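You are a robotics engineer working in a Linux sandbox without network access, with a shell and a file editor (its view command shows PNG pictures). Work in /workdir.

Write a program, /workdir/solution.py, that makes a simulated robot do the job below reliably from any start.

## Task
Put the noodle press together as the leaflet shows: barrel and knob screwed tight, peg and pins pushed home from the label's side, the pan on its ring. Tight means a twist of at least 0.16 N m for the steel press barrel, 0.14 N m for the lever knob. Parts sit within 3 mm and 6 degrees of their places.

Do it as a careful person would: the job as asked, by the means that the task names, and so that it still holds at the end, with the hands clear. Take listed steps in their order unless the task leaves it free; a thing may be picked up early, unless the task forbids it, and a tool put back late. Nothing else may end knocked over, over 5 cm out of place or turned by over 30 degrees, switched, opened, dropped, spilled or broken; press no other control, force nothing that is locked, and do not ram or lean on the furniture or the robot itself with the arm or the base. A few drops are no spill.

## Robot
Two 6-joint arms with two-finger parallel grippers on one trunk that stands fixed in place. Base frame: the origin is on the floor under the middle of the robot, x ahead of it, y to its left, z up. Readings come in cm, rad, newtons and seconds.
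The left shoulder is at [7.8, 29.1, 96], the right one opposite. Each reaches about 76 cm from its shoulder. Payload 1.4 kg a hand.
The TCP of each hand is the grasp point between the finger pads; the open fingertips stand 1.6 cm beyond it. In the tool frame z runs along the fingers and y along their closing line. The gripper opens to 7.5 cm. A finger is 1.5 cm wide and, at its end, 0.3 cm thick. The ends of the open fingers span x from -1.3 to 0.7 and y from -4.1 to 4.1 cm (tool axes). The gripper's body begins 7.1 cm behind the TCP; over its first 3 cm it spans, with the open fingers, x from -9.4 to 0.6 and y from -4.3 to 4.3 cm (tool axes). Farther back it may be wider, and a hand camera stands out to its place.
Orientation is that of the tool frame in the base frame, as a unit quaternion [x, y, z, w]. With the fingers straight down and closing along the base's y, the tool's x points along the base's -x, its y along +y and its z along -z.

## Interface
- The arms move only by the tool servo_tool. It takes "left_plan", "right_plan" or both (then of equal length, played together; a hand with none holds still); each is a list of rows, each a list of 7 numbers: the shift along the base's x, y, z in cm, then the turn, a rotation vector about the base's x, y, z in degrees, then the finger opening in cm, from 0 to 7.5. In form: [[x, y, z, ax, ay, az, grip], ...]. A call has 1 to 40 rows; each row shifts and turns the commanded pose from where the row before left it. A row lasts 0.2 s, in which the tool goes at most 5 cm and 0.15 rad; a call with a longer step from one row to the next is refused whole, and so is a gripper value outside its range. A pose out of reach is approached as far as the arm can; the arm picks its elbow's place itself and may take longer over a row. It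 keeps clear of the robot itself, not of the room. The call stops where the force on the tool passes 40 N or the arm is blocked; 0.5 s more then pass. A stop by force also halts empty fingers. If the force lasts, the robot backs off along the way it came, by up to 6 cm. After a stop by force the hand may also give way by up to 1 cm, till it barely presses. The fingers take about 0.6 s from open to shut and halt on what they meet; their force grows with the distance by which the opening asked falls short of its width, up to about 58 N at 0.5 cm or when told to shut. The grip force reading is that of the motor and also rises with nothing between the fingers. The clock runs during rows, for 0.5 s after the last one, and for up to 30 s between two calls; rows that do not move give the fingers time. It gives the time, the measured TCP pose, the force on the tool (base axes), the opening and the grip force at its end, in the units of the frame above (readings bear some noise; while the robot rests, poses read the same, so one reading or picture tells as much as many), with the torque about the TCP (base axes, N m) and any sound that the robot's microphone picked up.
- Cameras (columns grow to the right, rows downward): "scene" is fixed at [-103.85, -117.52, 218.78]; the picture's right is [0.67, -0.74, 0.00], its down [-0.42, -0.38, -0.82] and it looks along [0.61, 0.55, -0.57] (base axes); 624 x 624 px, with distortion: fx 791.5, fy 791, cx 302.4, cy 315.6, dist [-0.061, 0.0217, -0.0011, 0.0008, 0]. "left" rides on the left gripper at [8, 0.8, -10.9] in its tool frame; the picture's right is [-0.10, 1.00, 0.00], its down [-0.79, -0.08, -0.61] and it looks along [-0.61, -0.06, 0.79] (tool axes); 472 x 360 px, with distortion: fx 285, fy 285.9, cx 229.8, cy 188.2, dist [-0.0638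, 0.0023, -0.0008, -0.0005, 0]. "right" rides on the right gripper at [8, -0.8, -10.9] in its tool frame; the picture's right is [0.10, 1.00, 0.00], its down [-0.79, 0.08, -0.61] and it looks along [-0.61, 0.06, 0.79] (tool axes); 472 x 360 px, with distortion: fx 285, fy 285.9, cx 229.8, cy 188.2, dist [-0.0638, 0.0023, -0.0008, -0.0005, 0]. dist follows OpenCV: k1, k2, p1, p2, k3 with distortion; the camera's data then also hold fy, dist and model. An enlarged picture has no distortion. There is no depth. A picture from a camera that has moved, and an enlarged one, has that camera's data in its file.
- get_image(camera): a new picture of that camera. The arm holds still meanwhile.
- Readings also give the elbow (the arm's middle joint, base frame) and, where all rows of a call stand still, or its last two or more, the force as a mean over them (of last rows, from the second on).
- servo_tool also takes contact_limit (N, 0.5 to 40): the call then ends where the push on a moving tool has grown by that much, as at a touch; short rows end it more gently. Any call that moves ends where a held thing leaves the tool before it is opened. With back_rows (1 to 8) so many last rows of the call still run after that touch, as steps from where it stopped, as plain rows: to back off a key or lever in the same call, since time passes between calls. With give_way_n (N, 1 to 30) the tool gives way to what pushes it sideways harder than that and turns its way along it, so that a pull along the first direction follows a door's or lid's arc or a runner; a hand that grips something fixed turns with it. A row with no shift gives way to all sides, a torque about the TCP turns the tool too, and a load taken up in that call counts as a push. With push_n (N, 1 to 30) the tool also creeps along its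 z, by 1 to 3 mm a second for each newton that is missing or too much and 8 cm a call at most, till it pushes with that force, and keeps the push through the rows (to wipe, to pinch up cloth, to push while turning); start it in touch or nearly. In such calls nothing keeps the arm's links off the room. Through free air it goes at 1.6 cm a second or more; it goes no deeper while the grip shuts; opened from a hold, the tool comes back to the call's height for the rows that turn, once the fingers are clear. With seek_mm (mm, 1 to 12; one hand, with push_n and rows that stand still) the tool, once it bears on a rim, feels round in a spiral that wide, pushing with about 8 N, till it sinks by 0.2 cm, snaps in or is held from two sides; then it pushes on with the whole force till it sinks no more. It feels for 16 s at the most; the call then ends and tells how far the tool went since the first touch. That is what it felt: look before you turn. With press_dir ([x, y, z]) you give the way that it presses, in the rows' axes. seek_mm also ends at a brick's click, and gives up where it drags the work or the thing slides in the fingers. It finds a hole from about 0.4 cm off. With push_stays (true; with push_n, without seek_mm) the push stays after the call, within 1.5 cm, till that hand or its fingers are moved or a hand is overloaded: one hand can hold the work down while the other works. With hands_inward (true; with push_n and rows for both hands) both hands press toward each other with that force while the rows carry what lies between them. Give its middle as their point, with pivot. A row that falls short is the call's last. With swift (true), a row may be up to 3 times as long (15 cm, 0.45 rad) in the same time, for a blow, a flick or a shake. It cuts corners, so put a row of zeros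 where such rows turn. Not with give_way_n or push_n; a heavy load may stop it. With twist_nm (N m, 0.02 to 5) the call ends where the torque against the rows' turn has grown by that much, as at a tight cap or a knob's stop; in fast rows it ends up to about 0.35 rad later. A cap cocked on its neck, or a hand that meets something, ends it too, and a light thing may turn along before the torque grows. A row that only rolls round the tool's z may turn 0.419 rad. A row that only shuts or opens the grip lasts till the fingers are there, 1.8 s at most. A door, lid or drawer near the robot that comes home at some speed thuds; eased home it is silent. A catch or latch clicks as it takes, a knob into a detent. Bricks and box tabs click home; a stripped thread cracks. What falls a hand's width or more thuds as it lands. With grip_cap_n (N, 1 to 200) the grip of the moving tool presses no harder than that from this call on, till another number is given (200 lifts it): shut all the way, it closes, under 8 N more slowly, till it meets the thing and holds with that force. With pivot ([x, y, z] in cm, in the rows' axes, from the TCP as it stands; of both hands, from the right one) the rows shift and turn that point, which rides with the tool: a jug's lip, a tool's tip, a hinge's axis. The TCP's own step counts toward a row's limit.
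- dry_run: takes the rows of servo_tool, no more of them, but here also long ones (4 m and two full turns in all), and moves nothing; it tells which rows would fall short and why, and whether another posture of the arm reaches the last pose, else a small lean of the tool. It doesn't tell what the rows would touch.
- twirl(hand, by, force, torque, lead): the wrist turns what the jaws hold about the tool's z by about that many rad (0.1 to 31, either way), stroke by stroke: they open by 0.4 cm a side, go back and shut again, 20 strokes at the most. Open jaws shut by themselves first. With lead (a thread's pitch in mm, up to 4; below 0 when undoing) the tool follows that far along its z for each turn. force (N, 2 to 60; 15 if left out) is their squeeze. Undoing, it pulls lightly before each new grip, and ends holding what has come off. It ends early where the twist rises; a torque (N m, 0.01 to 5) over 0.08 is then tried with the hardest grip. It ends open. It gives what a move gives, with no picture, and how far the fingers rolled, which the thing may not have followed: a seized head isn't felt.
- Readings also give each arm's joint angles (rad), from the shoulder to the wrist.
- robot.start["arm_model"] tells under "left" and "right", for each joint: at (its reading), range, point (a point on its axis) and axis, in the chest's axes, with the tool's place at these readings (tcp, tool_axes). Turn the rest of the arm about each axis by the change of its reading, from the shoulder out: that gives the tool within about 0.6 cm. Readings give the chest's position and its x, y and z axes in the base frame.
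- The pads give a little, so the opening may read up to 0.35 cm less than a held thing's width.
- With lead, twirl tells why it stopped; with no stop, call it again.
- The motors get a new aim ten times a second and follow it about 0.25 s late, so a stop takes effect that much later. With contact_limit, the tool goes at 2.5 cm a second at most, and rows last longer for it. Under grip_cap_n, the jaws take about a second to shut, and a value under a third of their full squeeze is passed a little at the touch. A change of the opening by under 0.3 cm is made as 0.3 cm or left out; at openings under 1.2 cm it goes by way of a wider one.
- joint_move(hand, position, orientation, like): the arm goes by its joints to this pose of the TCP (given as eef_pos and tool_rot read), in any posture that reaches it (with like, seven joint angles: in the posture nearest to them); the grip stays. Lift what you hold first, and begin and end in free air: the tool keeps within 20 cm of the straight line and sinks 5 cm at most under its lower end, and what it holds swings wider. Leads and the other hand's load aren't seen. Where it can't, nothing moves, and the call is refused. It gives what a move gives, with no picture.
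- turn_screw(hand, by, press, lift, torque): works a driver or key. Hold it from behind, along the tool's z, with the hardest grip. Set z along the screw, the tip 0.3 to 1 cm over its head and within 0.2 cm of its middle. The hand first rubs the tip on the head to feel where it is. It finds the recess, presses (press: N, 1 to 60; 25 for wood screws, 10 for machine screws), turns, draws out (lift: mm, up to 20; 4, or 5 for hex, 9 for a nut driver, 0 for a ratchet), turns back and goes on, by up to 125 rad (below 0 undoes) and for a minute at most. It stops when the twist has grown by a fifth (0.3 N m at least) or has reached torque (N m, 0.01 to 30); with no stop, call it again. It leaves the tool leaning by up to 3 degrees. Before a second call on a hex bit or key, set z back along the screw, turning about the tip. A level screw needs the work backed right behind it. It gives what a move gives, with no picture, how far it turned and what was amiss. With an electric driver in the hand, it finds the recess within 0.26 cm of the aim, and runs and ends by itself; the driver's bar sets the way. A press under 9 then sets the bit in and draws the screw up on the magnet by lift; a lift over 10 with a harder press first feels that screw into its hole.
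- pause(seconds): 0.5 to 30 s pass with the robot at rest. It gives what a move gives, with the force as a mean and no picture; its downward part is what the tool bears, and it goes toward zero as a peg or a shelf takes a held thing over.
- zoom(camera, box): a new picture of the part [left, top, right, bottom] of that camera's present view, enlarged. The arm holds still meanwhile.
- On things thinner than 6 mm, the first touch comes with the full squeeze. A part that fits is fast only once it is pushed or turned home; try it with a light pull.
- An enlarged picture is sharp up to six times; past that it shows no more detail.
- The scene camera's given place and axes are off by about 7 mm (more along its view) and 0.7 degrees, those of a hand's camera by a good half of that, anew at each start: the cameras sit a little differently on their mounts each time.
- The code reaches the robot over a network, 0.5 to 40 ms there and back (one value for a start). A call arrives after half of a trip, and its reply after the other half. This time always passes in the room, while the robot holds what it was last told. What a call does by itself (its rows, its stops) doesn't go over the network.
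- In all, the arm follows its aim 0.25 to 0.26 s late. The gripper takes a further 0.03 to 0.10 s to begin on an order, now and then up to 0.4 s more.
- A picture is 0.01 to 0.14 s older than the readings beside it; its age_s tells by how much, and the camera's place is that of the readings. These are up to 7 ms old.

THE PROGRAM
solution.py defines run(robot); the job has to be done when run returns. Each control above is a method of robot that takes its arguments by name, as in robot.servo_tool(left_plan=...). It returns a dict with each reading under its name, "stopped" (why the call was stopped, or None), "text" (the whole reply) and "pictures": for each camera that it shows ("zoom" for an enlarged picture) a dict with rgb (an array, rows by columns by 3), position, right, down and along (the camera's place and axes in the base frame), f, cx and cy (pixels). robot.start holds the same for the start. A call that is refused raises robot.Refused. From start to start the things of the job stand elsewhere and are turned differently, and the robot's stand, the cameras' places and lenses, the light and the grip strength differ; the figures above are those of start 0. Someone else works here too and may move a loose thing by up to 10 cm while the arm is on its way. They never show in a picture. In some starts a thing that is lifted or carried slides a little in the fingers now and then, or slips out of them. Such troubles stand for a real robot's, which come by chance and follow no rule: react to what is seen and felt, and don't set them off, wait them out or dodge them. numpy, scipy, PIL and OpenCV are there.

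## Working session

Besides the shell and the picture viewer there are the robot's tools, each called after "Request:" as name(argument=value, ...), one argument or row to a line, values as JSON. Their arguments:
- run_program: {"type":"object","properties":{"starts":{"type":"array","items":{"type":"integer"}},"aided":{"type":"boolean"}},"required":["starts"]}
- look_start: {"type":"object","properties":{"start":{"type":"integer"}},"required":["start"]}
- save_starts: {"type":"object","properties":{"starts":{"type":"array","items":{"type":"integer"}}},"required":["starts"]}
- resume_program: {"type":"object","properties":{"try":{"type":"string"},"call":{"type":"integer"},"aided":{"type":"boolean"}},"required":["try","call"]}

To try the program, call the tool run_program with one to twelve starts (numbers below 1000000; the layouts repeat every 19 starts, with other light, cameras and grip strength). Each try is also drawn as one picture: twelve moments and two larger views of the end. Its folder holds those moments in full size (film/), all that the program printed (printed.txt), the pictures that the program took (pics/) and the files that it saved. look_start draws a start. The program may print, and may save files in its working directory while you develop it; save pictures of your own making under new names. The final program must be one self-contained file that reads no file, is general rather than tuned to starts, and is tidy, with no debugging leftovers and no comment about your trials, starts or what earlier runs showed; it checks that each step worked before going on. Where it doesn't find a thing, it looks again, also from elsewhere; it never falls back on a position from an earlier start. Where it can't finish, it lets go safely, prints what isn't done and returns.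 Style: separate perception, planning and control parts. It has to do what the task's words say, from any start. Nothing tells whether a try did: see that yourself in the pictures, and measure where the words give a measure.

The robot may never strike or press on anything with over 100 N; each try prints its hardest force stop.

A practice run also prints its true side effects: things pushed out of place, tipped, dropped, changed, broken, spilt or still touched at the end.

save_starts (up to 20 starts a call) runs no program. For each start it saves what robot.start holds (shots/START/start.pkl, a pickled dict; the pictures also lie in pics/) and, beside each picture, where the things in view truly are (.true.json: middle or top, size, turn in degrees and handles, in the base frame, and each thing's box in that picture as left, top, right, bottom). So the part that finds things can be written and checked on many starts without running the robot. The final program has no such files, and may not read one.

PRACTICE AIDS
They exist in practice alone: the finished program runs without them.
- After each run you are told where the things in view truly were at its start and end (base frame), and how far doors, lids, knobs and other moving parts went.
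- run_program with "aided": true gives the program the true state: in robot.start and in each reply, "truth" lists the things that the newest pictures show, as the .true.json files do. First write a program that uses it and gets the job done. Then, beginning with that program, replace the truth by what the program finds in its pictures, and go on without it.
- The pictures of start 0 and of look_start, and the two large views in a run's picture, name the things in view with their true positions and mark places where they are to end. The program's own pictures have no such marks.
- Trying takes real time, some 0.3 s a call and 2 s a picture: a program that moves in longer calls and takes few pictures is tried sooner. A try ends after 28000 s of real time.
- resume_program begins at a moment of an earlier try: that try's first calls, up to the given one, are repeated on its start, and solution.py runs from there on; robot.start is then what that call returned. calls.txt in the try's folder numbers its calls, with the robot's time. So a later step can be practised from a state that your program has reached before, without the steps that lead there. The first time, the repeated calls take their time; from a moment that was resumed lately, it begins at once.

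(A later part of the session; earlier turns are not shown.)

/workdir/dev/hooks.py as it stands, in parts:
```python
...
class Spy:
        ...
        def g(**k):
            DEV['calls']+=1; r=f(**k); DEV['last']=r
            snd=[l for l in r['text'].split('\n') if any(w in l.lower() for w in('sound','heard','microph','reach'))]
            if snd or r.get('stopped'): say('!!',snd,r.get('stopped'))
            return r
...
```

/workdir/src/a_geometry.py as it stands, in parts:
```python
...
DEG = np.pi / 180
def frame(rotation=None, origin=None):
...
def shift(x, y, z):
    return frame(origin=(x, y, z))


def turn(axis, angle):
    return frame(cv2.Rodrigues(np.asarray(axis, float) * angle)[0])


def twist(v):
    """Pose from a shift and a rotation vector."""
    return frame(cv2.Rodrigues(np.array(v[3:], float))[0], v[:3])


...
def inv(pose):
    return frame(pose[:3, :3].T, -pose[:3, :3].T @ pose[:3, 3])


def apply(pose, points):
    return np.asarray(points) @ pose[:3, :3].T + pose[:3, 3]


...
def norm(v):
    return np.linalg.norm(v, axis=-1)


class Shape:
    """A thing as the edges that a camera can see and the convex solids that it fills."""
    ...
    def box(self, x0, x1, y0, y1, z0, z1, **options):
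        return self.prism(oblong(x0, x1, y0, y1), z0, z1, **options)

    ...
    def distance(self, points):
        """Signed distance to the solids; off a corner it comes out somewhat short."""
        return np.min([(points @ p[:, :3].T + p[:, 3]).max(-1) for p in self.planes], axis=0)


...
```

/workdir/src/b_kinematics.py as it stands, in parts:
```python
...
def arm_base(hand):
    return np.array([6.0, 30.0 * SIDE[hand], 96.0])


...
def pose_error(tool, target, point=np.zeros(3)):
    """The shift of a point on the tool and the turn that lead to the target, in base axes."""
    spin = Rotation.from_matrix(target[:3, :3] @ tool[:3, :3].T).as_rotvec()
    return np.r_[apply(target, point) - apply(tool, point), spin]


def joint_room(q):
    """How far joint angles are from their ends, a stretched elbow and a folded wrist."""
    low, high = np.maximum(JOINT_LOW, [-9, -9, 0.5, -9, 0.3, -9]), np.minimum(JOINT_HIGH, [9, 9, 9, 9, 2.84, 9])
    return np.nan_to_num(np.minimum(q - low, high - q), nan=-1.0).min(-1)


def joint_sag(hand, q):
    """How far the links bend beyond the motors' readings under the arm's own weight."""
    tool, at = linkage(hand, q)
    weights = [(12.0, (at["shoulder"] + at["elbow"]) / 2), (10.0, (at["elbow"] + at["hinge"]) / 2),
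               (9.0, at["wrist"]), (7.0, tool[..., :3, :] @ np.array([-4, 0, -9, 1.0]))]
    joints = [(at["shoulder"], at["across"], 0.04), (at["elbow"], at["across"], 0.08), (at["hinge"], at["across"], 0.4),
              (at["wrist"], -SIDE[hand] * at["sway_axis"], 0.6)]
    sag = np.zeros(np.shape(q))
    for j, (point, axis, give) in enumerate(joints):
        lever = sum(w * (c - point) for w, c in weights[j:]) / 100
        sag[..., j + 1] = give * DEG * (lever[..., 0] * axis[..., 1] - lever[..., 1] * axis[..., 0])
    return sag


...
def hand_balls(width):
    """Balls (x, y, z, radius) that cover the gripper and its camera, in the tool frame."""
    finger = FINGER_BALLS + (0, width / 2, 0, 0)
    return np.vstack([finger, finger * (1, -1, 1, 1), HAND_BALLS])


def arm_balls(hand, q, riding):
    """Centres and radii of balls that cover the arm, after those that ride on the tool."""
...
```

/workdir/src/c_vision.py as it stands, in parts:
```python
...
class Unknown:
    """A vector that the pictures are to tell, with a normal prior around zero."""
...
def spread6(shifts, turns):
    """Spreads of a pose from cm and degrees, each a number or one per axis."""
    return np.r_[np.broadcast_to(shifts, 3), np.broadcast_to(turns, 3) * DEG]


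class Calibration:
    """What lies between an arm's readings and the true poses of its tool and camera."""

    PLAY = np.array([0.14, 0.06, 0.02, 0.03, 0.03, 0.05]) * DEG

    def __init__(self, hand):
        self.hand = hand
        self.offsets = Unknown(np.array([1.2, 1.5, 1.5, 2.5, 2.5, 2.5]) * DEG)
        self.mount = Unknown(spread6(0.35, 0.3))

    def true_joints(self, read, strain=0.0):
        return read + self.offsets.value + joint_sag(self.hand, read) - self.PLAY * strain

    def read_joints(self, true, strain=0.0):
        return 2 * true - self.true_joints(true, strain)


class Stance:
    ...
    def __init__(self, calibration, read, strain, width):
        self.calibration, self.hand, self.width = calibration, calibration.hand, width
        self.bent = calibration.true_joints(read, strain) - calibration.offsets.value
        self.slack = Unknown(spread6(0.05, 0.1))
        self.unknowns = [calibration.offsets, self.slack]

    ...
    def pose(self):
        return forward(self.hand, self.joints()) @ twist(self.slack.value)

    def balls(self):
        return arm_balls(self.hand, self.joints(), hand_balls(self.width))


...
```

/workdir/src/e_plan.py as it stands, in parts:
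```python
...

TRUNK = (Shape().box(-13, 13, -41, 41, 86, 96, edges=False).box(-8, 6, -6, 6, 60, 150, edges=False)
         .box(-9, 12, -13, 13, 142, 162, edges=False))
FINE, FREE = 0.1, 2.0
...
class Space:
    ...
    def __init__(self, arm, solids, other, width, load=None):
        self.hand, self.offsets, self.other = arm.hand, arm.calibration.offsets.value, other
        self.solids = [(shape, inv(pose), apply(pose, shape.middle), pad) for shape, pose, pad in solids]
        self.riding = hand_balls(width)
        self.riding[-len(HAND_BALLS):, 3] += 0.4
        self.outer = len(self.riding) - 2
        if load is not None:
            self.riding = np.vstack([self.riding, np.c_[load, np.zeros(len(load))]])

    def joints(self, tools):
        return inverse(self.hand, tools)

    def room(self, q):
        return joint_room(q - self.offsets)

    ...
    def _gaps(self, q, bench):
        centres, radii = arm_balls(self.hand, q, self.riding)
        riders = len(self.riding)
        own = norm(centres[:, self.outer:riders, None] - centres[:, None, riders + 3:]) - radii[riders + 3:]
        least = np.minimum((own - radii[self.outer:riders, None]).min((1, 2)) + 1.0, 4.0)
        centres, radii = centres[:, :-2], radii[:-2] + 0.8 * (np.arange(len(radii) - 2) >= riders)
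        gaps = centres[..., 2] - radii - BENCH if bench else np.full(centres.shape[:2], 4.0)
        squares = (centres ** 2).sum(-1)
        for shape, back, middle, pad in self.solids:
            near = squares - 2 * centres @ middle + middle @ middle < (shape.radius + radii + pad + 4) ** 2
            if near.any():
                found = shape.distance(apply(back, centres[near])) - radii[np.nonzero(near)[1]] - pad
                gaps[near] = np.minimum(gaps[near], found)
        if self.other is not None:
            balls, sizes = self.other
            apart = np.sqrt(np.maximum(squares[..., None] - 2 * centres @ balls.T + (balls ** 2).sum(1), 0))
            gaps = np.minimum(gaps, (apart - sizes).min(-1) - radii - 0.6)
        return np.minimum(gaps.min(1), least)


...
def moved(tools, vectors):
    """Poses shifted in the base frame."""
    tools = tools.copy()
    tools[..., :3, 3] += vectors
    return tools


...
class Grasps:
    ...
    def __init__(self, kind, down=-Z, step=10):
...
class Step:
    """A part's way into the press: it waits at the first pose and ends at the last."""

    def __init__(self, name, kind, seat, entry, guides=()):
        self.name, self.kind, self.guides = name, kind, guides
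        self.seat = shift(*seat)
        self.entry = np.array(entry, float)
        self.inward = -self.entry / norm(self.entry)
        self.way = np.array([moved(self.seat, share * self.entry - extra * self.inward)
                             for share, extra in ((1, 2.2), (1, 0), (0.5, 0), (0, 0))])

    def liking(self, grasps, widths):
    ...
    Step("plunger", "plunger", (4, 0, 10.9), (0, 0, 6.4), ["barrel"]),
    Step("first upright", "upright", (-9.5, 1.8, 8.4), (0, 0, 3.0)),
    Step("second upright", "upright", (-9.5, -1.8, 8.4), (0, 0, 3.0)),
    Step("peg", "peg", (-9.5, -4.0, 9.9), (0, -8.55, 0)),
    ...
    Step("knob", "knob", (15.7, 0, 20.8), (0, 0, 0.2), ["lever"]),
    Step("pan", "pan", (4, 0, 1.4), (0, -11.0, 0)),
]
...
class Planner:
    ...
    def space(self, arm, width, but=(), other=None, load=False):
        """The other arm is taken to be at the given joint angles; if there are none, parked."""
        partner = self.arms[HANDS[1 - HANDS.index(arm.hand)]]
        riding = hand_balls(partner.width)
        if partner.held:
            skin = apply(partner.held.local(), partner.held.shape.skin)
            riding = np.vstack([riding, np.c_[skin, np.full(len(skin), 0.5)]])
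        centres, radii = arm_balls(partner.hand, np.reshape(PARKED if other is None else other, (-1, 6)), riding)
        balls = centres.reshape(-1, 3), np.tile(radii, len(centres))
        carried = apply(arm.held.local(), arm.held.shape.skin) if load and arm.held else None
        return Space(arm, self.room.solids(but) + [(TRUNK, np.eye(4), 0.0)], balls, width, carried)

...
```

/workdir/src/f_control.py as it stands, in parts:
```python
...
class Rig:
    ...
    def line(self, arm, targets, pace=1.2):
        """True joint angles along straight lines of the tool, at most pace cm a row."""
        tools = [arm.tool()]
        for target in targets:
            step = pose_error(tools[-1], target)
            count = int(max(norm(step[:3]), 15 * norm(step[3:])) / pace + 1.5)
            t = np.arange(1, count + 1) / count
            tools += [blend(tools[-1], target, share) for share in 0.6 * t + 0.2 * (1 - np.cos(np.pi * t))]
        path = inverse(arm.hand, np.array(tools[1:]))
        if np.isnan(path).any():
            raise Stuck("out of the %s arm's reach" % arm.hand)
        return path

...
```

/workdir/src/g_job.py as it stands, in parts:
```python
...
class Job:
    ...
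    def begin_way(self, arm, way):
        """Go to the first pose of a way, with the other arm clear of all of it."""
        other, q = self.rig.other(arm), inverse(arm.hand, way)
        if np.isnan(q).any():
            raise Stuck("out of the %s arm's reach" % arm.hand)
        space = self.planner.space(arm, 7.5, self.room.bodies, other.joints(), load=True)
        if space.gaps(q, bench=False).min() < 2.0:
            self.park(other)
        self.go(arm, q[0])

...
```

```bash
cd /workdir && cat dev/hooks.py dev/exp1.py dev/fake.py dev/truth.py dev/lib.py dev/build.py; cat /tmp/f1.py; cat /tmp/canon.py
```

```text
# ---- dev hooks
import pickle, time, json, traceback, os
np.set_printoptions(precision=2, suppress=True, linewidth=200)
exec(open('/workdir/dev/truth.py').read())
DEV=dict(n=0,calls=0,t0=time.time(),truth={})
def say(*w): print('[%d]'%DEV['calls'],*[(round(x,2) if isinstance(x,float) else x) for x in w],flush=True)
def draw(pic,bodies,im=None,col=(0,255,255),k=1,others=None):
    im=cv2.resize(pic.rgb,None,fx=k,fy=k,interpolation=cv2.INTER_CUBIC) if im is None else im
    for b in bodies:
        v=pic.view_of(b); P,n=outline(pic,b.shape,v,[o for o in (others or bodies) if o is not b],300)
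        for u in pic.project(apply(v,P)): cv2.circle(im,tuple(np.round(((u+.5)*k-.5)*16).astype(int)),8,col,-1,cv2.LINE_AA,4)
    return im
_fit=fit
def fit(pictures,targets,bodies,*a,**k):
    r=_fit(pictures,targets,bodies,*a,**k)
    ims=[draw(p,targets,others=bodies) for p in pictures[:3]]; H=max(i.shape[0] for i in ims)
    cv2.imwrite('fit_%04d_%s.jpg'%(DEV['calls'],targets[-1].kind),np.hstack([np.pad(i,((0,H-i.shape[0]),(0,0),(0,0))) for i in ims])[...,::-1],[1,92])
    return r
class Spy:
    def __init__(s,robot): s._r=robot; s.start=robot.start; s.Refused=robot.Refused
    def __getattr__(s,name):
        f=getattr(s._r,name)
        def g(**k):
            DEV['calls']+=1; r=f(**k); DEV['last']=r
            snd=[l for l in r['text'].split('\n') if any(w in l.lower() for w in('sound','heard','microph','reach'))]
            if snd or r.get('stopped'): say('!!',snd,r.get('stopped'))
            return r
        return g
def truth_room(job,things,noise=1.0):
    rng=np.random.default_rng(0); room=job.room; room.bodies.clear()
    for t in things:
        if t['name'] not in KIND: continue
        b=Body(KIND[t['name']],np.eye(4),np.ones(6)); stand_on_bench(b,moved(true_pose(t),noise*np.r_[rng.normal(size=2)*.2,0]),on_top(.3,2)); room.bodies.append(b)
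        if b.kind=='stand': room.stand=b
    g=np.array([(x,y) for x in np.arange(10,90,1.5) for y in np.arange(-60,90,1.5)]); ins=(g[:,0]>21)&(g[:,0]<73)&(g[:,1]>-42)&(g[:,1]<72)
    room.bench,room.off_bench=g[ins],g[~ins]
class _P(pickle.Pickler):
    def persistent_id(s,o):
        if isinstance(o,Spy): return 'robot'
        if isinstance(o,type) and o.__name__ in globals() and globals()[o.__name__] is o and o.__module__==Job.__module__: return 'class:'+o.__name__
        for k,v in SHAPES.items():
            if o is v: return 'shape:'+k
    def reducer_override(s,o):
        if type(o).__module__==Job.__module__ and not isinstance(o,type): return object.__new__,(type(o),),o.__dict__
        return NotImplemented
def checkpoint(job,name):
    job.planner.known_grasps={}
    with open('ck_%s.pkl'%name.replace(' ','_'),'wb') as f: _P(f).dump((DEV['calls'],job))
    say('CHECKPOINT',name,'real %.0f s'%(time.time()-DEV['t0']))
def restore(robot,path):
    class U(pickle.Unpickler):
        def persistent_load(s,p): return robot if p=='robot' else globals()[p[6:]] if p[0]=='c' else SHAPES[p[6:]]
    DEV['calls'],job=U(open(path,'rb')).load(); return job
def run(robot):
    robot=Spy(robot); job=Job(robot); truth_room(job,true_things(0))
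    try:
        job.calibrate()
        for h,a in job.arms.items(): say(h,a.calibration.offsets.value/DEG,a.calibration.mount.value[:3],a.calibration.mount.value[3:]/DEG)
        say([(b.kind,place_of(b.pose()).round(2)) for b in job.room.bodies])
        checkpoint(job,'cal')
        job.place_stand(); checkpoint(job,'stand')
        for step in STEPS[:1]:
            job.insert(job.fetch(step),step); checkpoint(job,step.name)
    except Exception: traceback.print_exc(file=__import__('sys').stdout)
"""offline stand-in for the robot: ideal motion, no pictures; perception is patched out"""
class FakeRobot:
    Refused=RuntimeError
    def __init__(s,start):
        s.start=start; s.T={h:frame(Rotation.from_quat(start[h+'_tool_rot']).as_matrix(),start[h+'_eef_pos']) for h in HANDS}; s.w={h:7.5 for h in HANDS}; s.time=0; s.hold={}; s.calls=0; s.pics=0
    def reply(s):
        r=dict(stopped=None,text='')
        for h in HANDS:
            T=s.T[h]; q=inverse(h,T); assert np.isfinite(q).all()
            r.update({h+'_tool_rot':Rotation.from_matrix(T[:3,:3]).as_quat(),h+'_eef_pos':T[:3,3].copy(),h+'_grip_width':s.w[h],h+'_torque':np.zeros(3),h+'_contact_force':np.zeros(3),h+'_joint angles':np.insert(q,2,0)})
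        return r
    def servo_tool(s,**k):
        s.calls+=1
        for h in HANDS:
            rows=k.get(h+'_plan',[]); assert len(rows)<=40
            for r in rows:
                assert norm(np.array(r[:3]))<=5 and norm(np.array(r[3:6]))*DEG<=.15 and 0<=r[6]<=7.5,r
                T=s.T[h]; s.T[h]=frame(cv2.Rodrigues(np.array(r[3:6])*DEG)[0]@T[:3,:3],T[:3,3]+r[:3]); s.w[h]=max(r[6],s.hold.get(h,0))
        s.time+=.5+.2*max(len(k.get(h+'_plan',[])) for h in HANDS)
        return s.reply()
def fake_job(s,start=None):
    global DEAD_BAND,WEIGHTS
    DEAD_BAND=np.full(6,1e-6); WEIGHTS={}
    robot=FakeRobot(pickle.load(open(f'/workdir/shots/{s}/start.pkl','rb'))); job=Job(robot); truth_room(job,true_things(s),0)
    def pic(*a,**k): robot.pics+=1
    job.rig.picture=pic; grip=job.grip; let=job.let_go
    def g(t): robot.hold[t.arm.hand]=t.width; grip(t)
    def l(arm,*a,**k): let(arm,*a,**k); robot.hold[arm.hand]=0
    job.grip=g; job.let_go=l
    return robot,job
def fit(pictures,targets,bodies,*a,**k): return {b:(.9,100) for b in targets}
Arm.learn=lambda s,b:None
"""truth helpers (dev only): poses of the things in my model frames"""
import json,glob,pickle
KIND={'noodle press stand':'stand','brass noodle die':'die','forked plunger':'plunger','press upright':'upright','head block':'head','press lever':'lever','long wooden peg':'peg','red-headed steel pin':'pin','small noodle pan':'pan','steel press barrel':'barrel','lever knob':'knob','pin rest':'rest','slotted block':'block'}
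def true_things(s):
    seen={}
    for f in sorted(glob.glob(f'/workdir/shots/{s}/pics/*.true.json')):
        for t in json.load(open(f))['things']: seen[(t['name'],tuple(t.get('centre',t.get('top',[0]))))]=t
    return list(seen.values())
def true_pose(t):
    k=KIND[t['name']]; c=np.array(t['centre'],float); R=turn(Z,t['yaw']*DEG)
    if k in('pin','peg'):
        mid=apply(np.eye(4),SHAPES[k].middle); return shift(*c)@R@turn(X,-t['tilt']*DEG)@shift(*-mid)
    if k=='pan': return shift(*c)@R@shift(0,3.5,-2)
    return shift(*c)@R@shift(0,0,-t['size'][2]/2)
def layout(s): return [(KIND[t['name']],true_pose(t)) for t in true_things(s) if t['name'] in KIND]
"""load the src parts as one namespace for offline work"""
import glob,pickle,os,time
for _f in sorted(glob.glob('/workdir/src/*.py')): exec(compile(open(_f).read(),_f,'exec'))
np.set_printoptions(precision=3, suppress=True, linewidth=170)
def reading(r,h): return frame(Rotation.from_quat(r[h+'_tool_rot']).as_matrix(), r[h+'_eef_pos'])
def draw(pic,bodies,im=None,col=(0,255,255),k=1,others=None):
    im=cv2.resize(pic.rgb,None,fx=k,fy=k,interpolation=cv2.INTER_CUBIC) if im is None else im
    for b in bodies:
        v=pic.view_of(b); P,n=outline(pic,b.shape,v,[o for o in (others or bodies) if o is not b],600)
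        for u in pic.project(apply(v,P)): cv2.circle(im,tuple(np.round(((u+.5)*k-.5)*16).astype(int)),8,col,-1,cv2.LINE_AA,4)
    return im
def save(ims,out='/tmp/m.png',cols=4):
    H=max(i.shape[0] for i in ims); W=max(i.shape[1] for i in ims)
    ims=[np.pad(i,((0,H-i.shape[0]),(0,W-i.shape[1]),(0,0))) for i in ims]; cols=min(cols,len(ims))
    while len(ims)%cols: ims.append(ims[0]*0)
    cv2.imwrite(out,np.vstack([np.hstack(ims[i:i+cols]) for i in range(0,len(ims),cols)])[...,::-1])
"""python3 dev/build.py [dev files...] : concatenates src (+ dev extras) into solution.py"""
import glob,sys
src=''.join(open(f).read() for f in sorted(glob.glob('/workdir/src/*.py')))
for f in sys.argv[1:]: src+='\n\n'+(open(f).read() if f.endswith('.py') else f)
open('/workdir/solution.py','w').write(src); compile(src,'solution.py','exec'); print(len(src.split('\n')),'lines')
exec(open('/workdir/dev/lib.py').read()); exec(open('/workdir/dev/hooks.py').read()); exec(open('/workdir/dev/fake.py').read())
import sys
_say=say
def say(*w):
    if w[0] in('relay','route','fetch','line up'): _say(*w,'t=%.1f'%(time.time()-DEV['t0']))
for s in map(int,sys.argv[1:]):
    robot,job=fake_job(s); print('==',s)
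    try:
        job.place_stand()
        for step in STEPS: job.insert(job.fetch(step),step)
    except Stuck as e: print('STUCK',e,traceback.extract_tb(e.__traceback__)[-3:][0].name)
    print(robot.calls,robot.pics,robot.time)
exec(open('/workdir/dev/lib.py').read())
class A: 
    def __init__(s,h): s.hand=h; s.calibration=Calibration(h)
arms={h:A(h) for h in HANDS}
t=time.time(); GR={k:Grasps(k) for k in HOLDS}; print({k:len(g.poses) for k,g in GR.items()},time.time()-t)
# keep the grasps that work on the bench
for k,g in GR.items():
    b=hand_balls(3); z0=.8 if k in('pin','peg') else 0
    ok=((b[:,:3]@g.poses[:,2,:3].T)-b[:,3:]+g.poses[:,2,3]+z0).min(0)>.1
    if k=='pan': ok&=g.widths>1
    g.poses,g.widths,g.costs=g.poses[ok],g.widths[ok],g.costs[ok]
def evaluate(S,verbose=False):
    solids=[(TRUNK,np.eye(4),0),(SHAPES['stand'],S,0)]; out=[]
    for st in STEPS:
        g=GR[st.kind]; sym=SYMMETRY[st.kind]
        if st.kind in('barrel','knob'): sym=sym[:1]
        G=(sym[:,None]@g.poses[None]).reshape(-1,4,4); W=np.tile(g.widths,len(sym)); C=np.tile(g.costs,len(sym))
        if st.kind in('barrel','knob'): k=G[:,2,2]<-.999; G,W,C=G[k],W[k],C[k]
        ways=(S@st.way)[None]@G[:,None]; ways=np.concatenate([ways,backed(ways[:,-1:],3.5)],1); res=[]
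        for h in HANDS:
            c=np.full(len(G),np.inf)
            for w in set(W): c[W==w]=way_costs(Space(arms[h],solids,None,w+.6),ways[W==w])
            c+=C; n=np.isfinite(c).sum(); res.append((n,c.min()))
            if verbose and n:
                i=c.argmin(); tl=np.degrees(np.arccos(-ways[np.isfinite(c),0,2,2])).round(); print(st.name,h,n,round(c[i],2),'z',G[i][:3,2],'x',G[i][:3,0],G[i][:3,3],'tilts',sorted(set(tl.astype(int).tolist())))
        out.append(res); solids.append((SHAPES[st.kind],S@st.seat,0))
    return np.array(out)
if __name__=='__main__':
  for yaw in (-60,-90,-110,-135,-160,180,160):
    best=[]
    for x in (34,38,42,46):
        for y in (8,14,20,26,32):
            S=on_bench(x,y,yaw*DEG)
            if apply(S,SHAPES['stand'].hulls[0])[:,0].min()<25: continue
            o=evaluate(S); best.append((o[:,:,1].min(1).sum(),x,y,o))
    best.sort(key=lambda b:b[0])
    for c,x,y,o in best[:4]: print(yaw,x,y,round(c,1),' '.join('%d/%d'%(a[0,0],a[1,0]) for a in o))
```

View /workdir/start0/pics/000_scene.png

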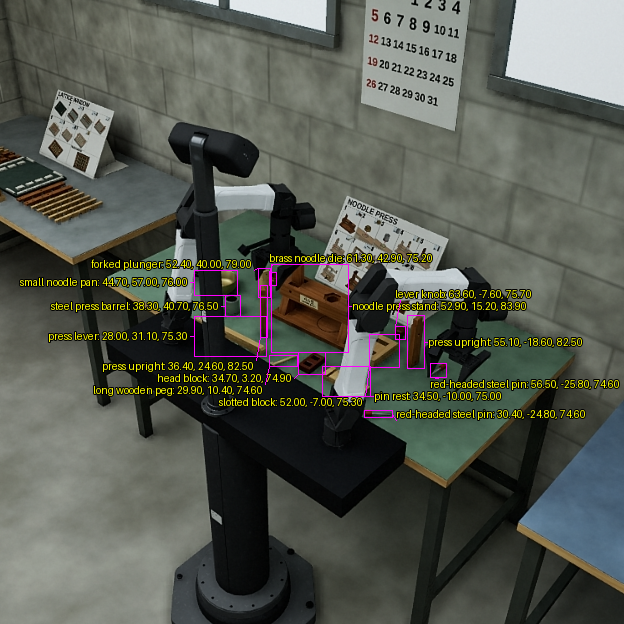

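```bash
cd /workdir && cat runs/013_start0/printed.txt | head -80; ls runs/013_start0 | head -50; cat /tmp/c6.py
```

```text
[34] cal 0.68
[34] cal 0.63
[34] cal 0.59
[34] cal 0.59
[34] cal 0.65
[34] cal 0.66
[34] cal 0.65
[34] cal 0.65
[34] cal 0.72
[34] cal 0.73
[34] cal 0.68
[34] cal 0.72
[34] cal 0.76
[34] cal 0.64
[34] cal 0.73
[34] cal 0.71
[34] left [-0.79  0.08 -0.8   3.63 -1.49 -0.47] [-0.18 -0.03  0.25] [-0.21  0.03  0.07]
[34] right [ 0.27 -0.06 -1.32  4.66  1.32 -0.39] [-0.16 -0.5  -0.38] [-0.22 -0.15 -0.1 ]
[34] [('stand', array([51.85, 15.21, -1.53])), ('die', array([60.38, 42.87, -0.64])), ('plunger', array([51.34, 40.17,  2.85])), ('upright', array([ 53.95, -18.68,  -0.01])), ('upright', array([35.33, 24.59, -2.26])), ('head', array([33.51,  3.16, -1.52])), ('lever', array([26.86, 31.13,  1.63])), ('peg', array([25.54, 11.19, -1.81])), ('pin', array([ 29.44, -23.59,  -2.41])), ('pin', array([ 58.37, -26.14,   1.42])), ('pan', array([45.07, 53.85, -2.77])), ('barrel', array([37.26, 40.78,  2.08])), ('knob', array([62.51, -7.69, -1.52])), ('rest', array([ 33.33, -10.  ,  -1.57])), ('block', array([50.85, -7.07, -1.57]))]
[34] CHECKPOINT cal real 83 s
[34] route [51.85 15.21 -1.53] 22 ['upright', 'lever', 'peg']
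[34] relay upright left [29.5  52.5   2.75] 3.57
[37] refind upright 0.73 139 [-0.29 -0.01 -0.01]
[43] grip upright left 1.56 [-0.03 -0.08  0.11  0.01  0.   -0.01]
[46] in hand (0.7195361994981857, 164) [-0.02  0.08  0.01 -0.   -0.    0.  ]
[52] refind upright 0.7 133 [-0.03  0.54 -0.02]
[52] relay lever right [ 40.   -21.     1.57] 6.56
[55] refind lever 0.6 273 [-0.37  0.4  -0.  ]
[61] grip lever right 1.74 [ 0.05  0.06 -0.08  0.01  0.01 -0.  ]
[64] in hand (0.6374523073725032, 290) [-0.1   0.08 -0.07  0.   -0.02  0.01]
[70] refind lever 0.73 260 [-0.23  0.06  0.01]
[70] relay peg right [25.   -1.95  0.  ] 4.5
[72] refind peg 0.76 100 [-0.42  0.33 -0.  ]
[74] !! ["right hand out of reach, approached as far as the arm can: row 4 (row 4: the arm would meet the robot's body; short by 0.4 cm and 0.0 rad)"] None
[76] !! ["right hand out of reach, approached as far as the arm can: row 1 (row 1: the arm would meet the robot's body; short by 0.5 cm and 0.035 rad)"] None
[78] grip peg right 1.47 [ 0.12  0.01 -0.03 -0.01 -0.01 -0.01]
[81] in hand (0.8172486943280315, 77) [ 0.15  0.06 -0.04 -0.    0.   -0.  ]
[89] refind peg 0.69 98 [-0.13 -0.06  0.01]
[91] refind stand 0.6 298 [-0.23  0.1  -0.  ]
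[96] grip stand left 3.59 [0.02 0.05 0.12 0.   0.   0.  ]
[98] drag lag [-1.56  0.34  0.69  0.02  0.03 -0.03]
[99] relaxed [-1.54  0.45  0.83  0.02  0.03 -0.04]
[104] refind stand 0.57 365 [ 0.69 -1.49  0.21]
[104] route [44.93 21.35 -2.54] 6 []
[106] refind stand 0.7 288 [-0.36  0.26  0.  ]
[110] grip stand left 1.78 [-0.2   0.04  0.13  0.   -0.   -0.  ]
[111] drag lag [-0.54  0.48 -0.03  0.01  0.03 -0.09]
[112] relaxed [-0.33  0.48 -0.01  0.01  0.02 -0.07]
[117] refind stand 0.64 377 [-0.22 -0.19  0.01]
[117] route [42.69 22.61 -2.72] 4 []
[119] refind stand 0.7 299 [0.17 0.37 0.  ]
[125] grip stand left 1.78 [-0.03  0.17  0.14  0.01 -0.01  0.  ]
[126] drag lag [-0.55  0.31 -0.04  0.    0.02 -0.07]
[127] relaxed [-0.51  0.32  0.02  0.    0.02 -0.08]
[132] refind stand 0.6 226 [-0.37 -0.28  0.  ]
[132] route [42.82 22.71 -2.71] 4 []
[134] refind stand 0.71 296 [0.19 0.34 0.  ]
[140] grip stand left 1.78 [-0.25  0.04 -0.37  0.01  0.    0.  ]
[141] drag lag [-0.64  0.3  -0.07  0.    0.02 -0.07]
[142] relaxed [-0.61  0.09 -0.02 -0.    0.02 -0.08]
[147] refind stand 0.67 325 [-0.81 -0.44 -0.  ]
[147] route [42.51 22.81 -2.71] 4 []
[149] refind stand 0.7 296 [0.39 0.25 0.01]
[155] grip stand left 1.78 [-0.06  0.14 -0.21  0.01 -0.01 -0.  ]
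[156] drag lag [-0.57  0.23 -0.01 -0.    0.03 -0.07]
[157] relaxed [-0.58  0.19  0.   -0.    0.03 -0.07]
[162] refind stand 0.59 326 [-0.63 -0.55  0.01]
[162] route [42.69 22.67 -2.71] 5 []
[164] refind stand 0.72 296 [0.29 0.53 0.01]
[167] grip stand left 1.78 [-0.1   0.19  0.14  0.01 -0.    0.  ]
[168] drag lag [-0.66  0.05 -0.09 -0.    0.02 -0.08]
[169] relaxed [-0.62  0.08  0.01 -0.    0.02 -0.08]
[174] refind stand 0.69 287 [-0.53 -0.73  0.  ]
[174] route [42.74 22.59 -2.71] 4 []
[176] refind stand 0.69 284 [0.3  0.69 0.01]
[179] grip stand left 1.78 [-0.11  0.12  0.01  0.01  0.01 -0.  ]
[180] drag lag [-0.66 -0.01 -0.08 -0.    0.02 -0.08]
[181] relaxed [-0.66 -0.11 -0.02 -0.    0.02 -0.08]
[186] refind stand 0.71 282 [-0.58 -0.74  0.  ]
[186] route [42.73 22.73 -2.71] 4 []
calls.txt
ck_cal.pkl
ck_stand.pkl
film
film.png
fit_0037_upright.jpg
fit_0046_upright.jpg
fit_0052_upright.jpg
fit_0055_lever.jpg
fit_0064_lever.jpg
fit_0070_lever.jpg
fit_0072_peg.jpg
fit_0081_peg.jpg
fit_0089_peg.jpg
fit_0091_stand.jpg
fit_0104_stand.jpg
fit_0106_stand.jpg
fit_0117_stand.jpg
fit_0119_stand.jpg
fit_0132_stand.jpg
fit_0134_stand.jpg
fit_0147_stand.jpg
fit_0149_stand.jpg
fit_0162_stand.jpg
fit_0164_stand.jpg
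fit_0174_stand.jpg
fit_0176_stand.jpg
fit_0186_stand.jpg
fit_0188_stand.jpg
fit_0201_stand.jpg
pics
printed.txt
solution.py
exec(open('/workdir/dev/lib.py').read())
from scipy.optimize import least_squares
import sys
SETS=pickle.load(open('/tmp/sets.pkl','rb'))
class P: 
    project=Picture.project
def prep(ms):
    for m in ms:
        p=P(); p.focal,p.centre=m['focal'],m['centre']; v=m['view']
        for _ in range(4):
            pl,g=edge_gradients(p,v,m['points'],m['normals']); r=m['places']-pl; w=m['weights']/(1+r*r)**1.5*min(1,100/len(r)); H=g.T@(g*w[:,None]); v=v@twist(np.linalg.solve(H,g.T@(w*r)))
        m['v']=v; m['L']=np.linalg.cholesky(H).T
def chain(h,q,dl):
    # generic chain with per-joint frame errors dl (7x6)
    s=SIDE[h]; Pn=np.array([[6,30*s,96],[8,30*s,96],[8,30*s,122.4],[2,30*s,146.9],[2,30*s,154.3],[2,30*s,154.3]],float); Ax=np.array([[0,0,-s],[0,1,0],[0,1,0],[0,1,0],[-s,0,0],[0,1,0]],float)
    T=np.tile(np.eye(4),(len(q),1,1))
    for j in range(6):
        R=np.tile(np.eye(4),(len(q),1,1)); R[:,:3,:3]=Rotation.from_rotvec(q[:,j:j+1]*Ax[j]).as_matrix()
        T=T@shift(*Pn[j])@twist(dl[j])@R@shift(*-Pn[j])
    return T@frame(np.array([[1,0,0],[0,0,-s],[0,s,0]]),[6.4,s*13.37,154.3])
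def solve(s,h,opts,show=True):
    st,ms,c0=SETS[s]; ms=[m for m in ms if m['hand']==h]; prep(ms)
    q=np.array([m['q'] for m in ms]); sn=np.array([m['strain'] for m in ms]); sag=joint_sag(h,q); G=np.array([m['given'] for m in ms]); V=np.array([m['v'] for m in ms]); L=np.array([m['L'] for m in ms])
    spec=dict(off=np.full(6,3*DEG),mount=spread6(.5,.5),yaw=np.array([.3*DEG]),base=spread6(1,1),gain=np.full(6,.02),sag=np.full(6,1.),play=np.full(6,.2*DEG),links=np.tile(spread6(.2,.3),5),sin=np.full(12,1*DEG),scale=np.array([.02]),sin2=np.full(12,.5*DEG))
    use=['off','mount','yaw']+opts; sp=np.concatenate([spec[k] for k in use])
    def un(x):
        d={k:np.zeros(len(v)) for k,v in spec.items()}; i=0
        for k in use: d[k]=x[i:i+len(spec[k])]*spec[k]; i+=len(spec[k])
        return d
    def res(x):
        d=un(x); qq=q+d['off']+sag*(1+d['sag'])-(Calibration.PLAY+d['play'])*sn+d['gain']*(q-q.mean(0))+d['sin'][:6]*np.sin(q)+d['sin'][6:]*np.cos(q)+d['sin2'][:6]*np.sin(2*q)+d['sin2'][6:]*np.cos(2*q)
        C=chain(h,qq,np.r_[d['base'],d['links']].reshape(6,6))@G@twist(d['mount']); S=on_bench(st['centre'][0],st['centre'][1],st['yaw']*DEG+d['yaw'][0])
        W=V.copy(); W[:,:3,3]*=1+d['scale'][0]
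        E=np.linalg.inv(C@W)@S; e=np.c_[E[:,:3,3],Rotation.from_matrix(E[:,:3,:3]).as_rotvec()]
        return np.r_[(L@e[...,None]).ravel(),x]
    r=least_squares(res,np.zeros(len(sp)),loss='soft_l1',f_scale=3); d=un(r.x)
    return (r.fun**2).sum()/len(ms)/6,d
if __name__=='__main__':
  for opts in ([],['scale'],['base'],['gain'],['sag'],['play'],['links'],['sin'],['base','sag','play'],['gain','sag','play'],['sin','sag','play'],['base','links','sag','play'],['base','links','sin','sin2','sag','play','scale']):
    print(opts,np.array([solve(s,h,opts)[0] for s in SETS for h in HANDS]).round(2))
```

```bash
cd /workdir && cat > dev/exp_trunk.py <<'EOF'
import re,pickle
def run(robot):
    s=robot.start; T0=frame(Rotation.from_quat(s['right_tool_rot']).as_matrix(),s['right_eef_pos']); out=[]
    def row(a,b):
        e=pose_error(a,b); return [*map(float,e[:3]),*map(float,e[3:]/DEG),7.5]
    down=frame(np.diag([-1.,1,-1]))
    for roll in (0,70):
      for y in (-48,-30,-12,0):
        for z in (72,76,80,84,90):
            A=shift(36,y,z)@turn(Z,roll*DEG)@down; B=moved(A,-26*X); M=moved(T0,10*X)
            r=robot.dry_run(right_plan=[row(T0,M),row(M,A),row(A,B)])
            print(roll,y,z,r['text'][:420].replace('\n',' | ')); out.append((A,B,r['text']))
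    pickle.dump(out,open('trunk.pkl','wb'))
EOF
python3 dev/build.py dev/exp_trunk.py
```

```text
1765 lines
```

Request:
run_program(
  starts=[0],
)

```text
start 0: the program ran to its end; ended at 0 s after 40 calls; force stops 0; side effects: none; picture: runs/014_start0/film.png
truly, at the start (base frame, cm): noodle press stand middle [52.9, 15.2, 83.9], turned -87.0 degrees; brass noodle die middle [61.3, 42.9, 75.2], turned -36.0 degrees; forked plunger middle [52.4, 40.0, 79.0], turned 163.0 degrees; press upright middle [55.1, -18.6, 82.5], turned 0.0 degrees; press upright middle [36.4, 24.6, 82.5], turned -130.0 degrees; head block middle [34.7, 3.2, 74.9], turned -87.0 degrees; press lever middle [28.0, 31.1, 75.3], turned 93.0 degrees; long wooden peg middle [29.9, 10.4, 74.6], turned -104.0 degrees; red-headed steel pin middle [30.4, -24.8, 74.6], turned -137.0 degrees; red-headed steel pin middle [56.5, -25.8, 74.6], turned 82.0 degrees; small noodle pan middle [44.7, 57.0, 76.0], turned -162.0 degrees; steel press barrel middle [38.3, 40.7, 76.5], turned 119.0 degrees; lever knob middle [63.6, -7.6, 75.7], turned -87.0 degrees; pin rest middle [34.5, -10.0, 75.0], turned -90.0 degrees; slotted block middle [52.0, -7.0, 75.3], turned -90.0 degrees
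truly, at the end (base frame, cm): noodle press stand middle [52.9, 15.2, 83.9], turned -87.0 degrees; brass noodle die middle [61.3, 42.9, 75.2], turned -36.0 degrees; forked plunger middle [52.4, 40.0, 79.0], turned 163.0 degrees; press upright middle [55.1, -18.6, 82.5], turned 0.0 degrees; press upright middle [36.4, 24.6, 82.5], turned -130.0 degrees; head block middle [34.7, 3.2, 74.9], turned -87.0 degrees; press lever middle [28.0, 31.1, 75.3], turned 93.0 degrees; long wooden peg middle [29.9, 10.4, 74.6], turned -104.0 degrees; red-headed steel pin middle [30.4, -24.8, 74.6], turned -137.0 degrees; red-headed steel pin middle [56.5, -25.8, 74.6], turned 82.0 degrees; small noodle pan middle [44.7, 57.0, 76.0], turned -162.0 degrees; steel press barrel middle [38.3, 40.7, 76.5], turned 119.0 degrees; lever knob middle [63.6, -7.6, 75.7], turned -87.0 degrees; pin rest middle [34.5, -10.0, 75.0], turned -90.0 degrees; slotted block middle [52.0, -7.0, 75.3], turned -90.0 degrees
 the last pose from here; it does with the tool turned by [-0.227, 0.471, 0.0] rad about the base axes)
70 -30 72 right hand would fall short: row 3 (row 3: the arm would meet the robot's body; short by 10.0 cm and 0.0 rad; no clear posture reaches the last pose from here)
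70 -30 76 right hand would fall short: row 3 (row 3: the arm would meet the robot's body; short by 12.6 cm and 0.0 rad; no clear posture reaches the last pose from here)
70 -30 80 right hand would fall short: row 3 (row 3: the arm would meet the robot's body; short by 12.6 cm and 0.0 rad; no clear posture reaches the last pose from here)
70 -30 84 right hand would fall short: row 3 (row 3: the arm would meet the robot's body; short by 11.0 cm and 0.0 rad; no clear posture reaches the last pose from here)
70 -30 90 right hand would fall short: row 3 (row 3: the arm would meet the robot's body; short by 8.7 cm and 0.0 rad; no clear posture reaches the last pose from here)
70 -12 72 right hand would fall short: row 3 (row 3: the arm would meet the robot's body; short by 10.0 cm and 0.0 rad; no clear posture reaches the last pose from here)
70 -12 76 right hand would fall short: row 3 (row 3: the arm would meet the robot's body; short by 12.6 cm and 0.0 rad; no clear posture reaches the last pose from here)
70 -12 80 right hand would fall short: row 3 (row 3: the arm would meet the robot's body; short by 12.6 cm and 0.0 rad; no clear posture reaches the last pose from here)
70 -12 84 right hand would fall short: row 3 (row 3: the arm would meet the robot's body; short by 11.0 cm and 0.0 rad; no clear posture reaches the last pose from here)
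70 -12 90 every row is in reach
70 0 72 right hand would fall short: row 3 (row 3: the arm would meet the robot's body; short by 10.2 cm and 0.0 rad; no clear posture reaches the last pose from here)
70 0 76 right hand would fall short: row 3 (row 3: the arm would meet the robot's body; short by 12.4 cm and 0.0 rad; no clear posture reaches the last pose from here)
70 0 80 right hand would fall short: row 3 (row 3: the arm would meet the other arm; short by 19.4 cm and 0.0 rad; no clear posture reaches the last pose from here)
70 0 84 right hand would fall short: row 3 (row 3: the arm would meet the other arm; short by 25.9 cm and 0.0 rad; no clear posture reaches the last pose from here)
70 0 90 right hand would fall short: row 2, 3 (row 2: the arm would meet the other arm; short by 1.3 cm and 0.035 rad; another posture of the arm reaches the last pose)
```

```bash
cd /workdir && cut -c1-200 runs/014_start0/printed.txt | head -26 | sed 's/right hand would fall short//; s/the arm would meet//'
cat > /tmp/tr.py <<'EOF'
exec(open('/workdir/dev/lib.py').read())
import re
out=pickle.load(open('/workdir/runs/014_start0/trunk.pkl','rb'))
T=Shape().box(-10,15,-46,46,80,87,edges=False)
for A,B,t in out:
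    m=re.search(r"row 3: the arm would meet the robot's body; short by ([\d.]+)",t)
    if m:
        P=moved(B,float(m.group(1))*X); b=hand_balls(7.5); c=apply(P,b[:,:3]); g=T.distance(c)-b[:,3]; i=g.argmin()
        print(P[:3,3],round(g[i],2),c[i],b[i,3])
EOF
python3 /tmp/tr.py
```

```text
0 -48 72 every row is in reach
0 -48 76 : row 3 (row 3:  the robot's body; short by 7.1 cm and 0.0 rad; no clear posture reaches the last pose from here; it does with the tool turned by 
0 -48 80 : row 3 (row 3:  the robot's body; short by 7.1 cm and 0.0 rad; no clear posture reaches the last pose from here; it does with the tool turned by 
0 -48 84 : row 3 (row 3:  the robot's body; short by 7.2 cm and 0.0 rad; no clear posture reaches the last pose from here; it does with the tool turned by 
0 -48 90 every row is in reach
0 -30 72 : row 3 (row 3:  the robot's body; short by 16.7 cm and 0.0 rad; no clear posture reaches the last pose from here)
0 -30 76 : row 3 (row 3:  the robot's body; short by 10.7 cm and 0.0 rad; no clear posture reaches the last pose from here)
0 -30 80 : row 3 (row 3:  the robot's body; short by 11.7 cm and 0.0 rad; no clear posture reaches the last pose from here)
0 -30 84 : row 3 (row 3:  the robot's body; short by 13.0 cm and 0.0 rad; no clear posture reaches the last pose from here)
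0 -30 90 : row 3 (row 3:  the robot's body; short by 11.5 cm and 0.0 rad; no clear posture reaches the last pose from here)
0 -12 72 : row 3 (row 3:  the robot's body; short by 16.9 cm and 0.0 rad; no clear posture reaches the last pose from here)
0 -12 76 : row 3 (row 3:  the robot's body; short by 6.9 cm and 0.0 rad; no clear posture reaches the last pose from here)
0 -12 80 : row 3 (row 3:  the robot's body; short by 7.2 cm and 0.0 rad; no clear posture reaches the last pose from here)
0 -12 84 : row 3 (row 3:  the robot's body; short by 7.2 cm and 0.0 rad; no clear posture reaches the last pose from here)
0 -12 90 every row is in reach
0 0 72 : row 3 (row 3:  the robot's body; short by 16.5 cm and 0.0 rad; no clear posture reaches the last pose from here)
0 0 76 : row 3 (row 3:  the robot's body; short by 7.0 cm and 0.0 rad; no clear posture reaches the last pose from here)
0 0 80 : row 3 (row 3:  the robot's body; short by 6.8 cm and 0.0 rad; no clear posture reaches the last pose from here)
0 0 84 : row 3 (row 3:  the robot's body; short by 6.8 cm and 0.0 rad; no clear posture reaches the last pose from here)
0 0 90 : row 3 (row 3:  the other arm; short by 20.6 cm and 0.0 rad; another posture of the arm reaches the last pose)
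70 -48 72 : row 3 (row 3:  the robot's body; short by 8.6 cm and 0.0 rad; no clear posture reaches the last pose from here)
70 -48 76 : row 3 (row 3:  the robot's body; short by 11.3 cm and 0.0 rad; no clear posture reaches the last pose from here)
70 -48 80 : row 3 (row 3:  the robot's body; short by 11.0 cm and 0.0 rad; no clear posture reaches the last pose from here)
70 -48 84 : row 3 (row 3: joint 6 at its end (1 is at the shoulder); short by 6.9 cm and 0.0 rad; no clear posture reaches the last pose from here; it does with the tool tur
70 -48 90 : row 3 (row 3: joint 6 at its end (1 is at the shoulder); short by 6.9 cm and 0.0 rad; no clear posture reaches the last pose from here; it does with the tool tur
70 -30 72 : row 3 (row 3:  the robot's body; short by 10.0 cm and 0.0 rad; no clear posture reaches the last pose from here)
[ 17.1 -48.   76. ] -0.2 [  8.4 -48.   87.6] 2.2
[ 17.1 -48.   80. ] 1.35 [ 16.75 -43.85  80.  ] 0.4
[ 17.2 -48.   84. ] 1.45 [ 16.85 -43.85  84.  ] 0.4
[ 26.7 -30.   72. ] 0.8 [ 18.  -30.   83.6] 2.2
[ 20.7 -30.   76. ] -1.6 [ 12.  -30.   87.6] 2.2
[ 21.7 -30.   80. ] 2.4 [ 13.  -30.   91.6] 2.2
[ 23. -30.  84.] 6.4 [ 14.3 -30.   95.6] 2.2
[ 21.5 -30.   90. ] 5.75 [ 21.15 -25.85  90.  ] 0.4
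[ 26.9 -12.   72. ] 1.0 [ 18.2 -12.   83.6] 2.2
[ 16.9 -12.   76. ] -1.6 [  8.2 -12.   87.6] 2.2
[ 17.2 -12.   80. ] 1.45 [16.85 -7.85 80.  ] 0.4
[ 17.2 -12.   84. ] 1.45 [16.85 -7.85 84.  ] 0.4
[26.5  0.  72. ] 0.6 [17.8  0.  83.6] 2.2
[17.  0. 76.] -1.6 [ 8.3  0.  87.6] 2.2
[16.8  0.  80. ] 1.05 [16.45  4.15 80.  ] 0.4
[16.8  0.  84. ] 1.05 [16.45  4.15 84.  ] 0.4
[ 18.6 -48.   72. ] -0.5 [ 15.303 -45.949  79.   ] 1.5
[ 21.3 -48.   76. ] 0.2 [ 16.653 -45.564  81.2  ] 1.45
[ 21. -48.  80.] -0.1 [ 16.353 -45.564  85.2  ] 1.45
[ 20. -30.  72.] -0.18 [ 17.024 -38.175  83.6  ] 2.2
[ 22.6 -30.   76. ] 1.5 [ 17.953 -27.564  81.2  ] 1.45
[ 22.6 -30.   80. ] 1.5 [ 17.953 -27.564  85.2  ] 1.45
[ 21. -30.  84.] 0.38 [ 16.532 -27.948  87.5  ] 1.15
[ 18.7 -30.   90. ] 1.4 [ 15.246 -27.998  88.58 ] 0.18
[ 20. -12.  72.] -0.18 [ 17.024 -20.175  83.6  ] 2.2
[ 22.6 -12.   76. ] 1.5 [17.953 -9.564 81.2  ] 1.45
[ 22.6 -12.   80. ] 1.5 [17.953 -9.564 85.2  ] 1.45
[ 21. -12.  84.] 0.38 [16.532 -9.948 87.5  ] 1.15
[20.2  0.  72. ] 0.02 [17.224 -8.175 83.6  ] 2.2
[22.4  0.  76. ] 1.3 [17.753  2.436 81.2  ] 1.45
```

```bash
cd /workdir
python3 - <<'EOF'
import re
def sub(f,a,b,n=1):
    s=open(f).read(); assert s.count(a)>=1,(f,a); 
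    if n==1: assert s.count(a)==1,(f,a,s.count(a))
    open(f,'w').write(s.replace(a,b))
f='src/b_kinematics.py'
sub(f,'(at["hinge"], at["across"], 0.4)','(at["hinge"], at["across"], 0.2)')
sub(f,'at["sway_axis"], 0.6)','at["sway_axis"], 0.7)')
f='src/c_vision.py'
sub(f,'[0.14, 0.06, 0.02, 0.03, 0.03, 0.05]','[0.16, 0.07, 0.02, 0.03, 0.07, 0.07]')
sub(f,'''        self.mount = Unknown(spread6(0.35, 0.3))
''','''        self.footing = Unknown(spread6(0.3, (0.7, 0.7, 0.05)))
        self.mount = Unknown(spread6(0.35, 0.3))

    def base(self):
        at = frame(origin=arm_base(self.hand))
        return at @ twist(self.footing.value) @ inv(at)

    def forward(self, q):
        return self.base() @ forward(self.hand, q)

    def inverse(self, tools):
        return inverse(self.hand, inv(self.base()) @ tools)

    def balls(self, q, riding):
        centres, radii = arm_balls(self.hand, q, riding)
        return apply(self.base(), centres), radii
''')
sub(f,'[calibration.offsets, self.slack]','[calibration.offsets, calibration.footing, self.slack]')
sub(f,'return forward(self.hand, self.joints()) @ twist','return self.calibration.forward(self.joints()) @ twist')
sub(f,'return arm_balls(self.hand, self.joints(), hand_balls(self.width))','return self.calibration.balls(self.joints(), hand_balls(self.width))')
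f='src/e_plan.py'
sub(f,'''TRUNK = (Shape().box(-13, 13, -41, 41, 86, 96, edges=False).box(-8, 6, -6, 6, 60, 150, edges=False)
         .box(-9, 12, -13, 13, 142, 162, edges=False))''','''TRUNK = (Shape().box(-12, 17, -46, 46, 76, 86, edges=False).box(-8, 5, -6, 6, 60, 150, edges=False)
         .box(0, 12.5, 24, 36, 85, 97, edges=False).box(0, 12.5, -36, -24, 85, 97, edges=False)
         .box(-9, 12, -13, 13, 142, 162, edges=False))''')
sub(f,'self.hand, self.offsets, self.other = arm.hand, arm.calibration.offsets.value, other','self.hand, self.calibration, self.other = arm.hand, arm.calibration, other')
sub(f,'return inverse(self.hand, tools)','return self.calibration.inverse(tools)')
sub(f,'joint_room(q - self.offsets)','joint_room(q - self.calibration.offsets.value)')
sub(f,'arm_balls(self.hand, q, self.riding)','self.calibration.balls(q, self.riding)')
sub(f,'arm_balls(partner.hand, np.reshape','partner.calibration.balls(np.reshape')
sub(f,'''    def __init__(self, name, kind, seat, entry, guides=()):
        self.name, self.kind, self.guides = name, kind, guides
        self.seat = shift(*seat)
        self.entry = np.array(entry, float)
        self.inward = -self.entry / norm(self.entry)
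        self.way = np.array([moved(self.seat, share * self.entry - extra * self.inward)
                             for share, extra in ((1, 2.2), (1, 0), (0.5, 0), (0, 0))])
''','''    def __init__(self, name, kind, seat, entry, guides=(), aside=(0, 0, 0)):
        self.name, self.kind, self.guides = name, kind, guides
        self.seat = shift(*seat)
        self.entry = np.array(entry, float)
        self.inward = -self.entry / norm(self.entry)
        self.way = np.array([moved(self.seat, offset) for offset in
                             (self.entry - 2.2 * self.inward + aside, self.entry, self.entry / 2, 0.0)])
''')
sub(f,'(-9.5, 1.8, 8.4), (0, 0, 3.0))','(-9.5, 1.8, 8.4), (0, 0, 3.0), aside=(0, 1.8, -0.7))')
sub(f,'(-9.5, -1.8, 8.4), (0, 0, 3.0))','(-9.5, -1.8, 8.4), (0, 0, 3.0), aside=(0, -1.8, -0.7))')
sub(f,'Step("pan", "pan", (4, 0, 1.4), (0, -11.0, 0))','Step("pan", "pan", (4, 0, 1.9), (0, -11.0, 0))')
f='src/f_control.py'
sub(f,'return forward(self.hand, self.joints())','return self.calibration.forward(self.joints())')
sub(f,'path = inverse(arm.hand, np.array(tools[1:]))','path = arm.calibration.inverse(np.array(tools[1:]))')
f='src/g_job.py'
sub(f,'inverse(arm.hand, way)','arm.calibration.inverse(way)',2)
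EOF
grep -n "inverse(\|forward(" src/[d-g]*.py
```

```text
src/e_plan.py:31:        return self.calibration.inverse(tools)
src/f_control.py:21:        self.camera = inv(forward(hand, self.read)) @ camera_pose(reply["pictures"][hand])
src/f_control.py:30:        miss = pose_error(forward(hand, read), tool) * trust
src/f_control.py:43:        return self.calibration.forward(self.joints())
src/f_control.py:91:        tools = forward(hand, np.linspace(a, b, 9))
src/f_control.py:120:        return Picture(data, camera, stances, arm.calibration.mount, forward(camera, arm.read))
src/f_control.py:134:            tools, arm.aim = forward(arm.hand, joints), joints[-1]
src/f_control.py:165:        path = arm.calibration.inverse(np.array(tools[1:]))
src/g_job.py:40:        other, q = self.rig.other(arm), arm.calibration.inverse(way)
src/g_job.py:200:        self.go(other, self.planner.view(other, points, (16, 40), shun, other=arm.calibration.inverse(way)))
```

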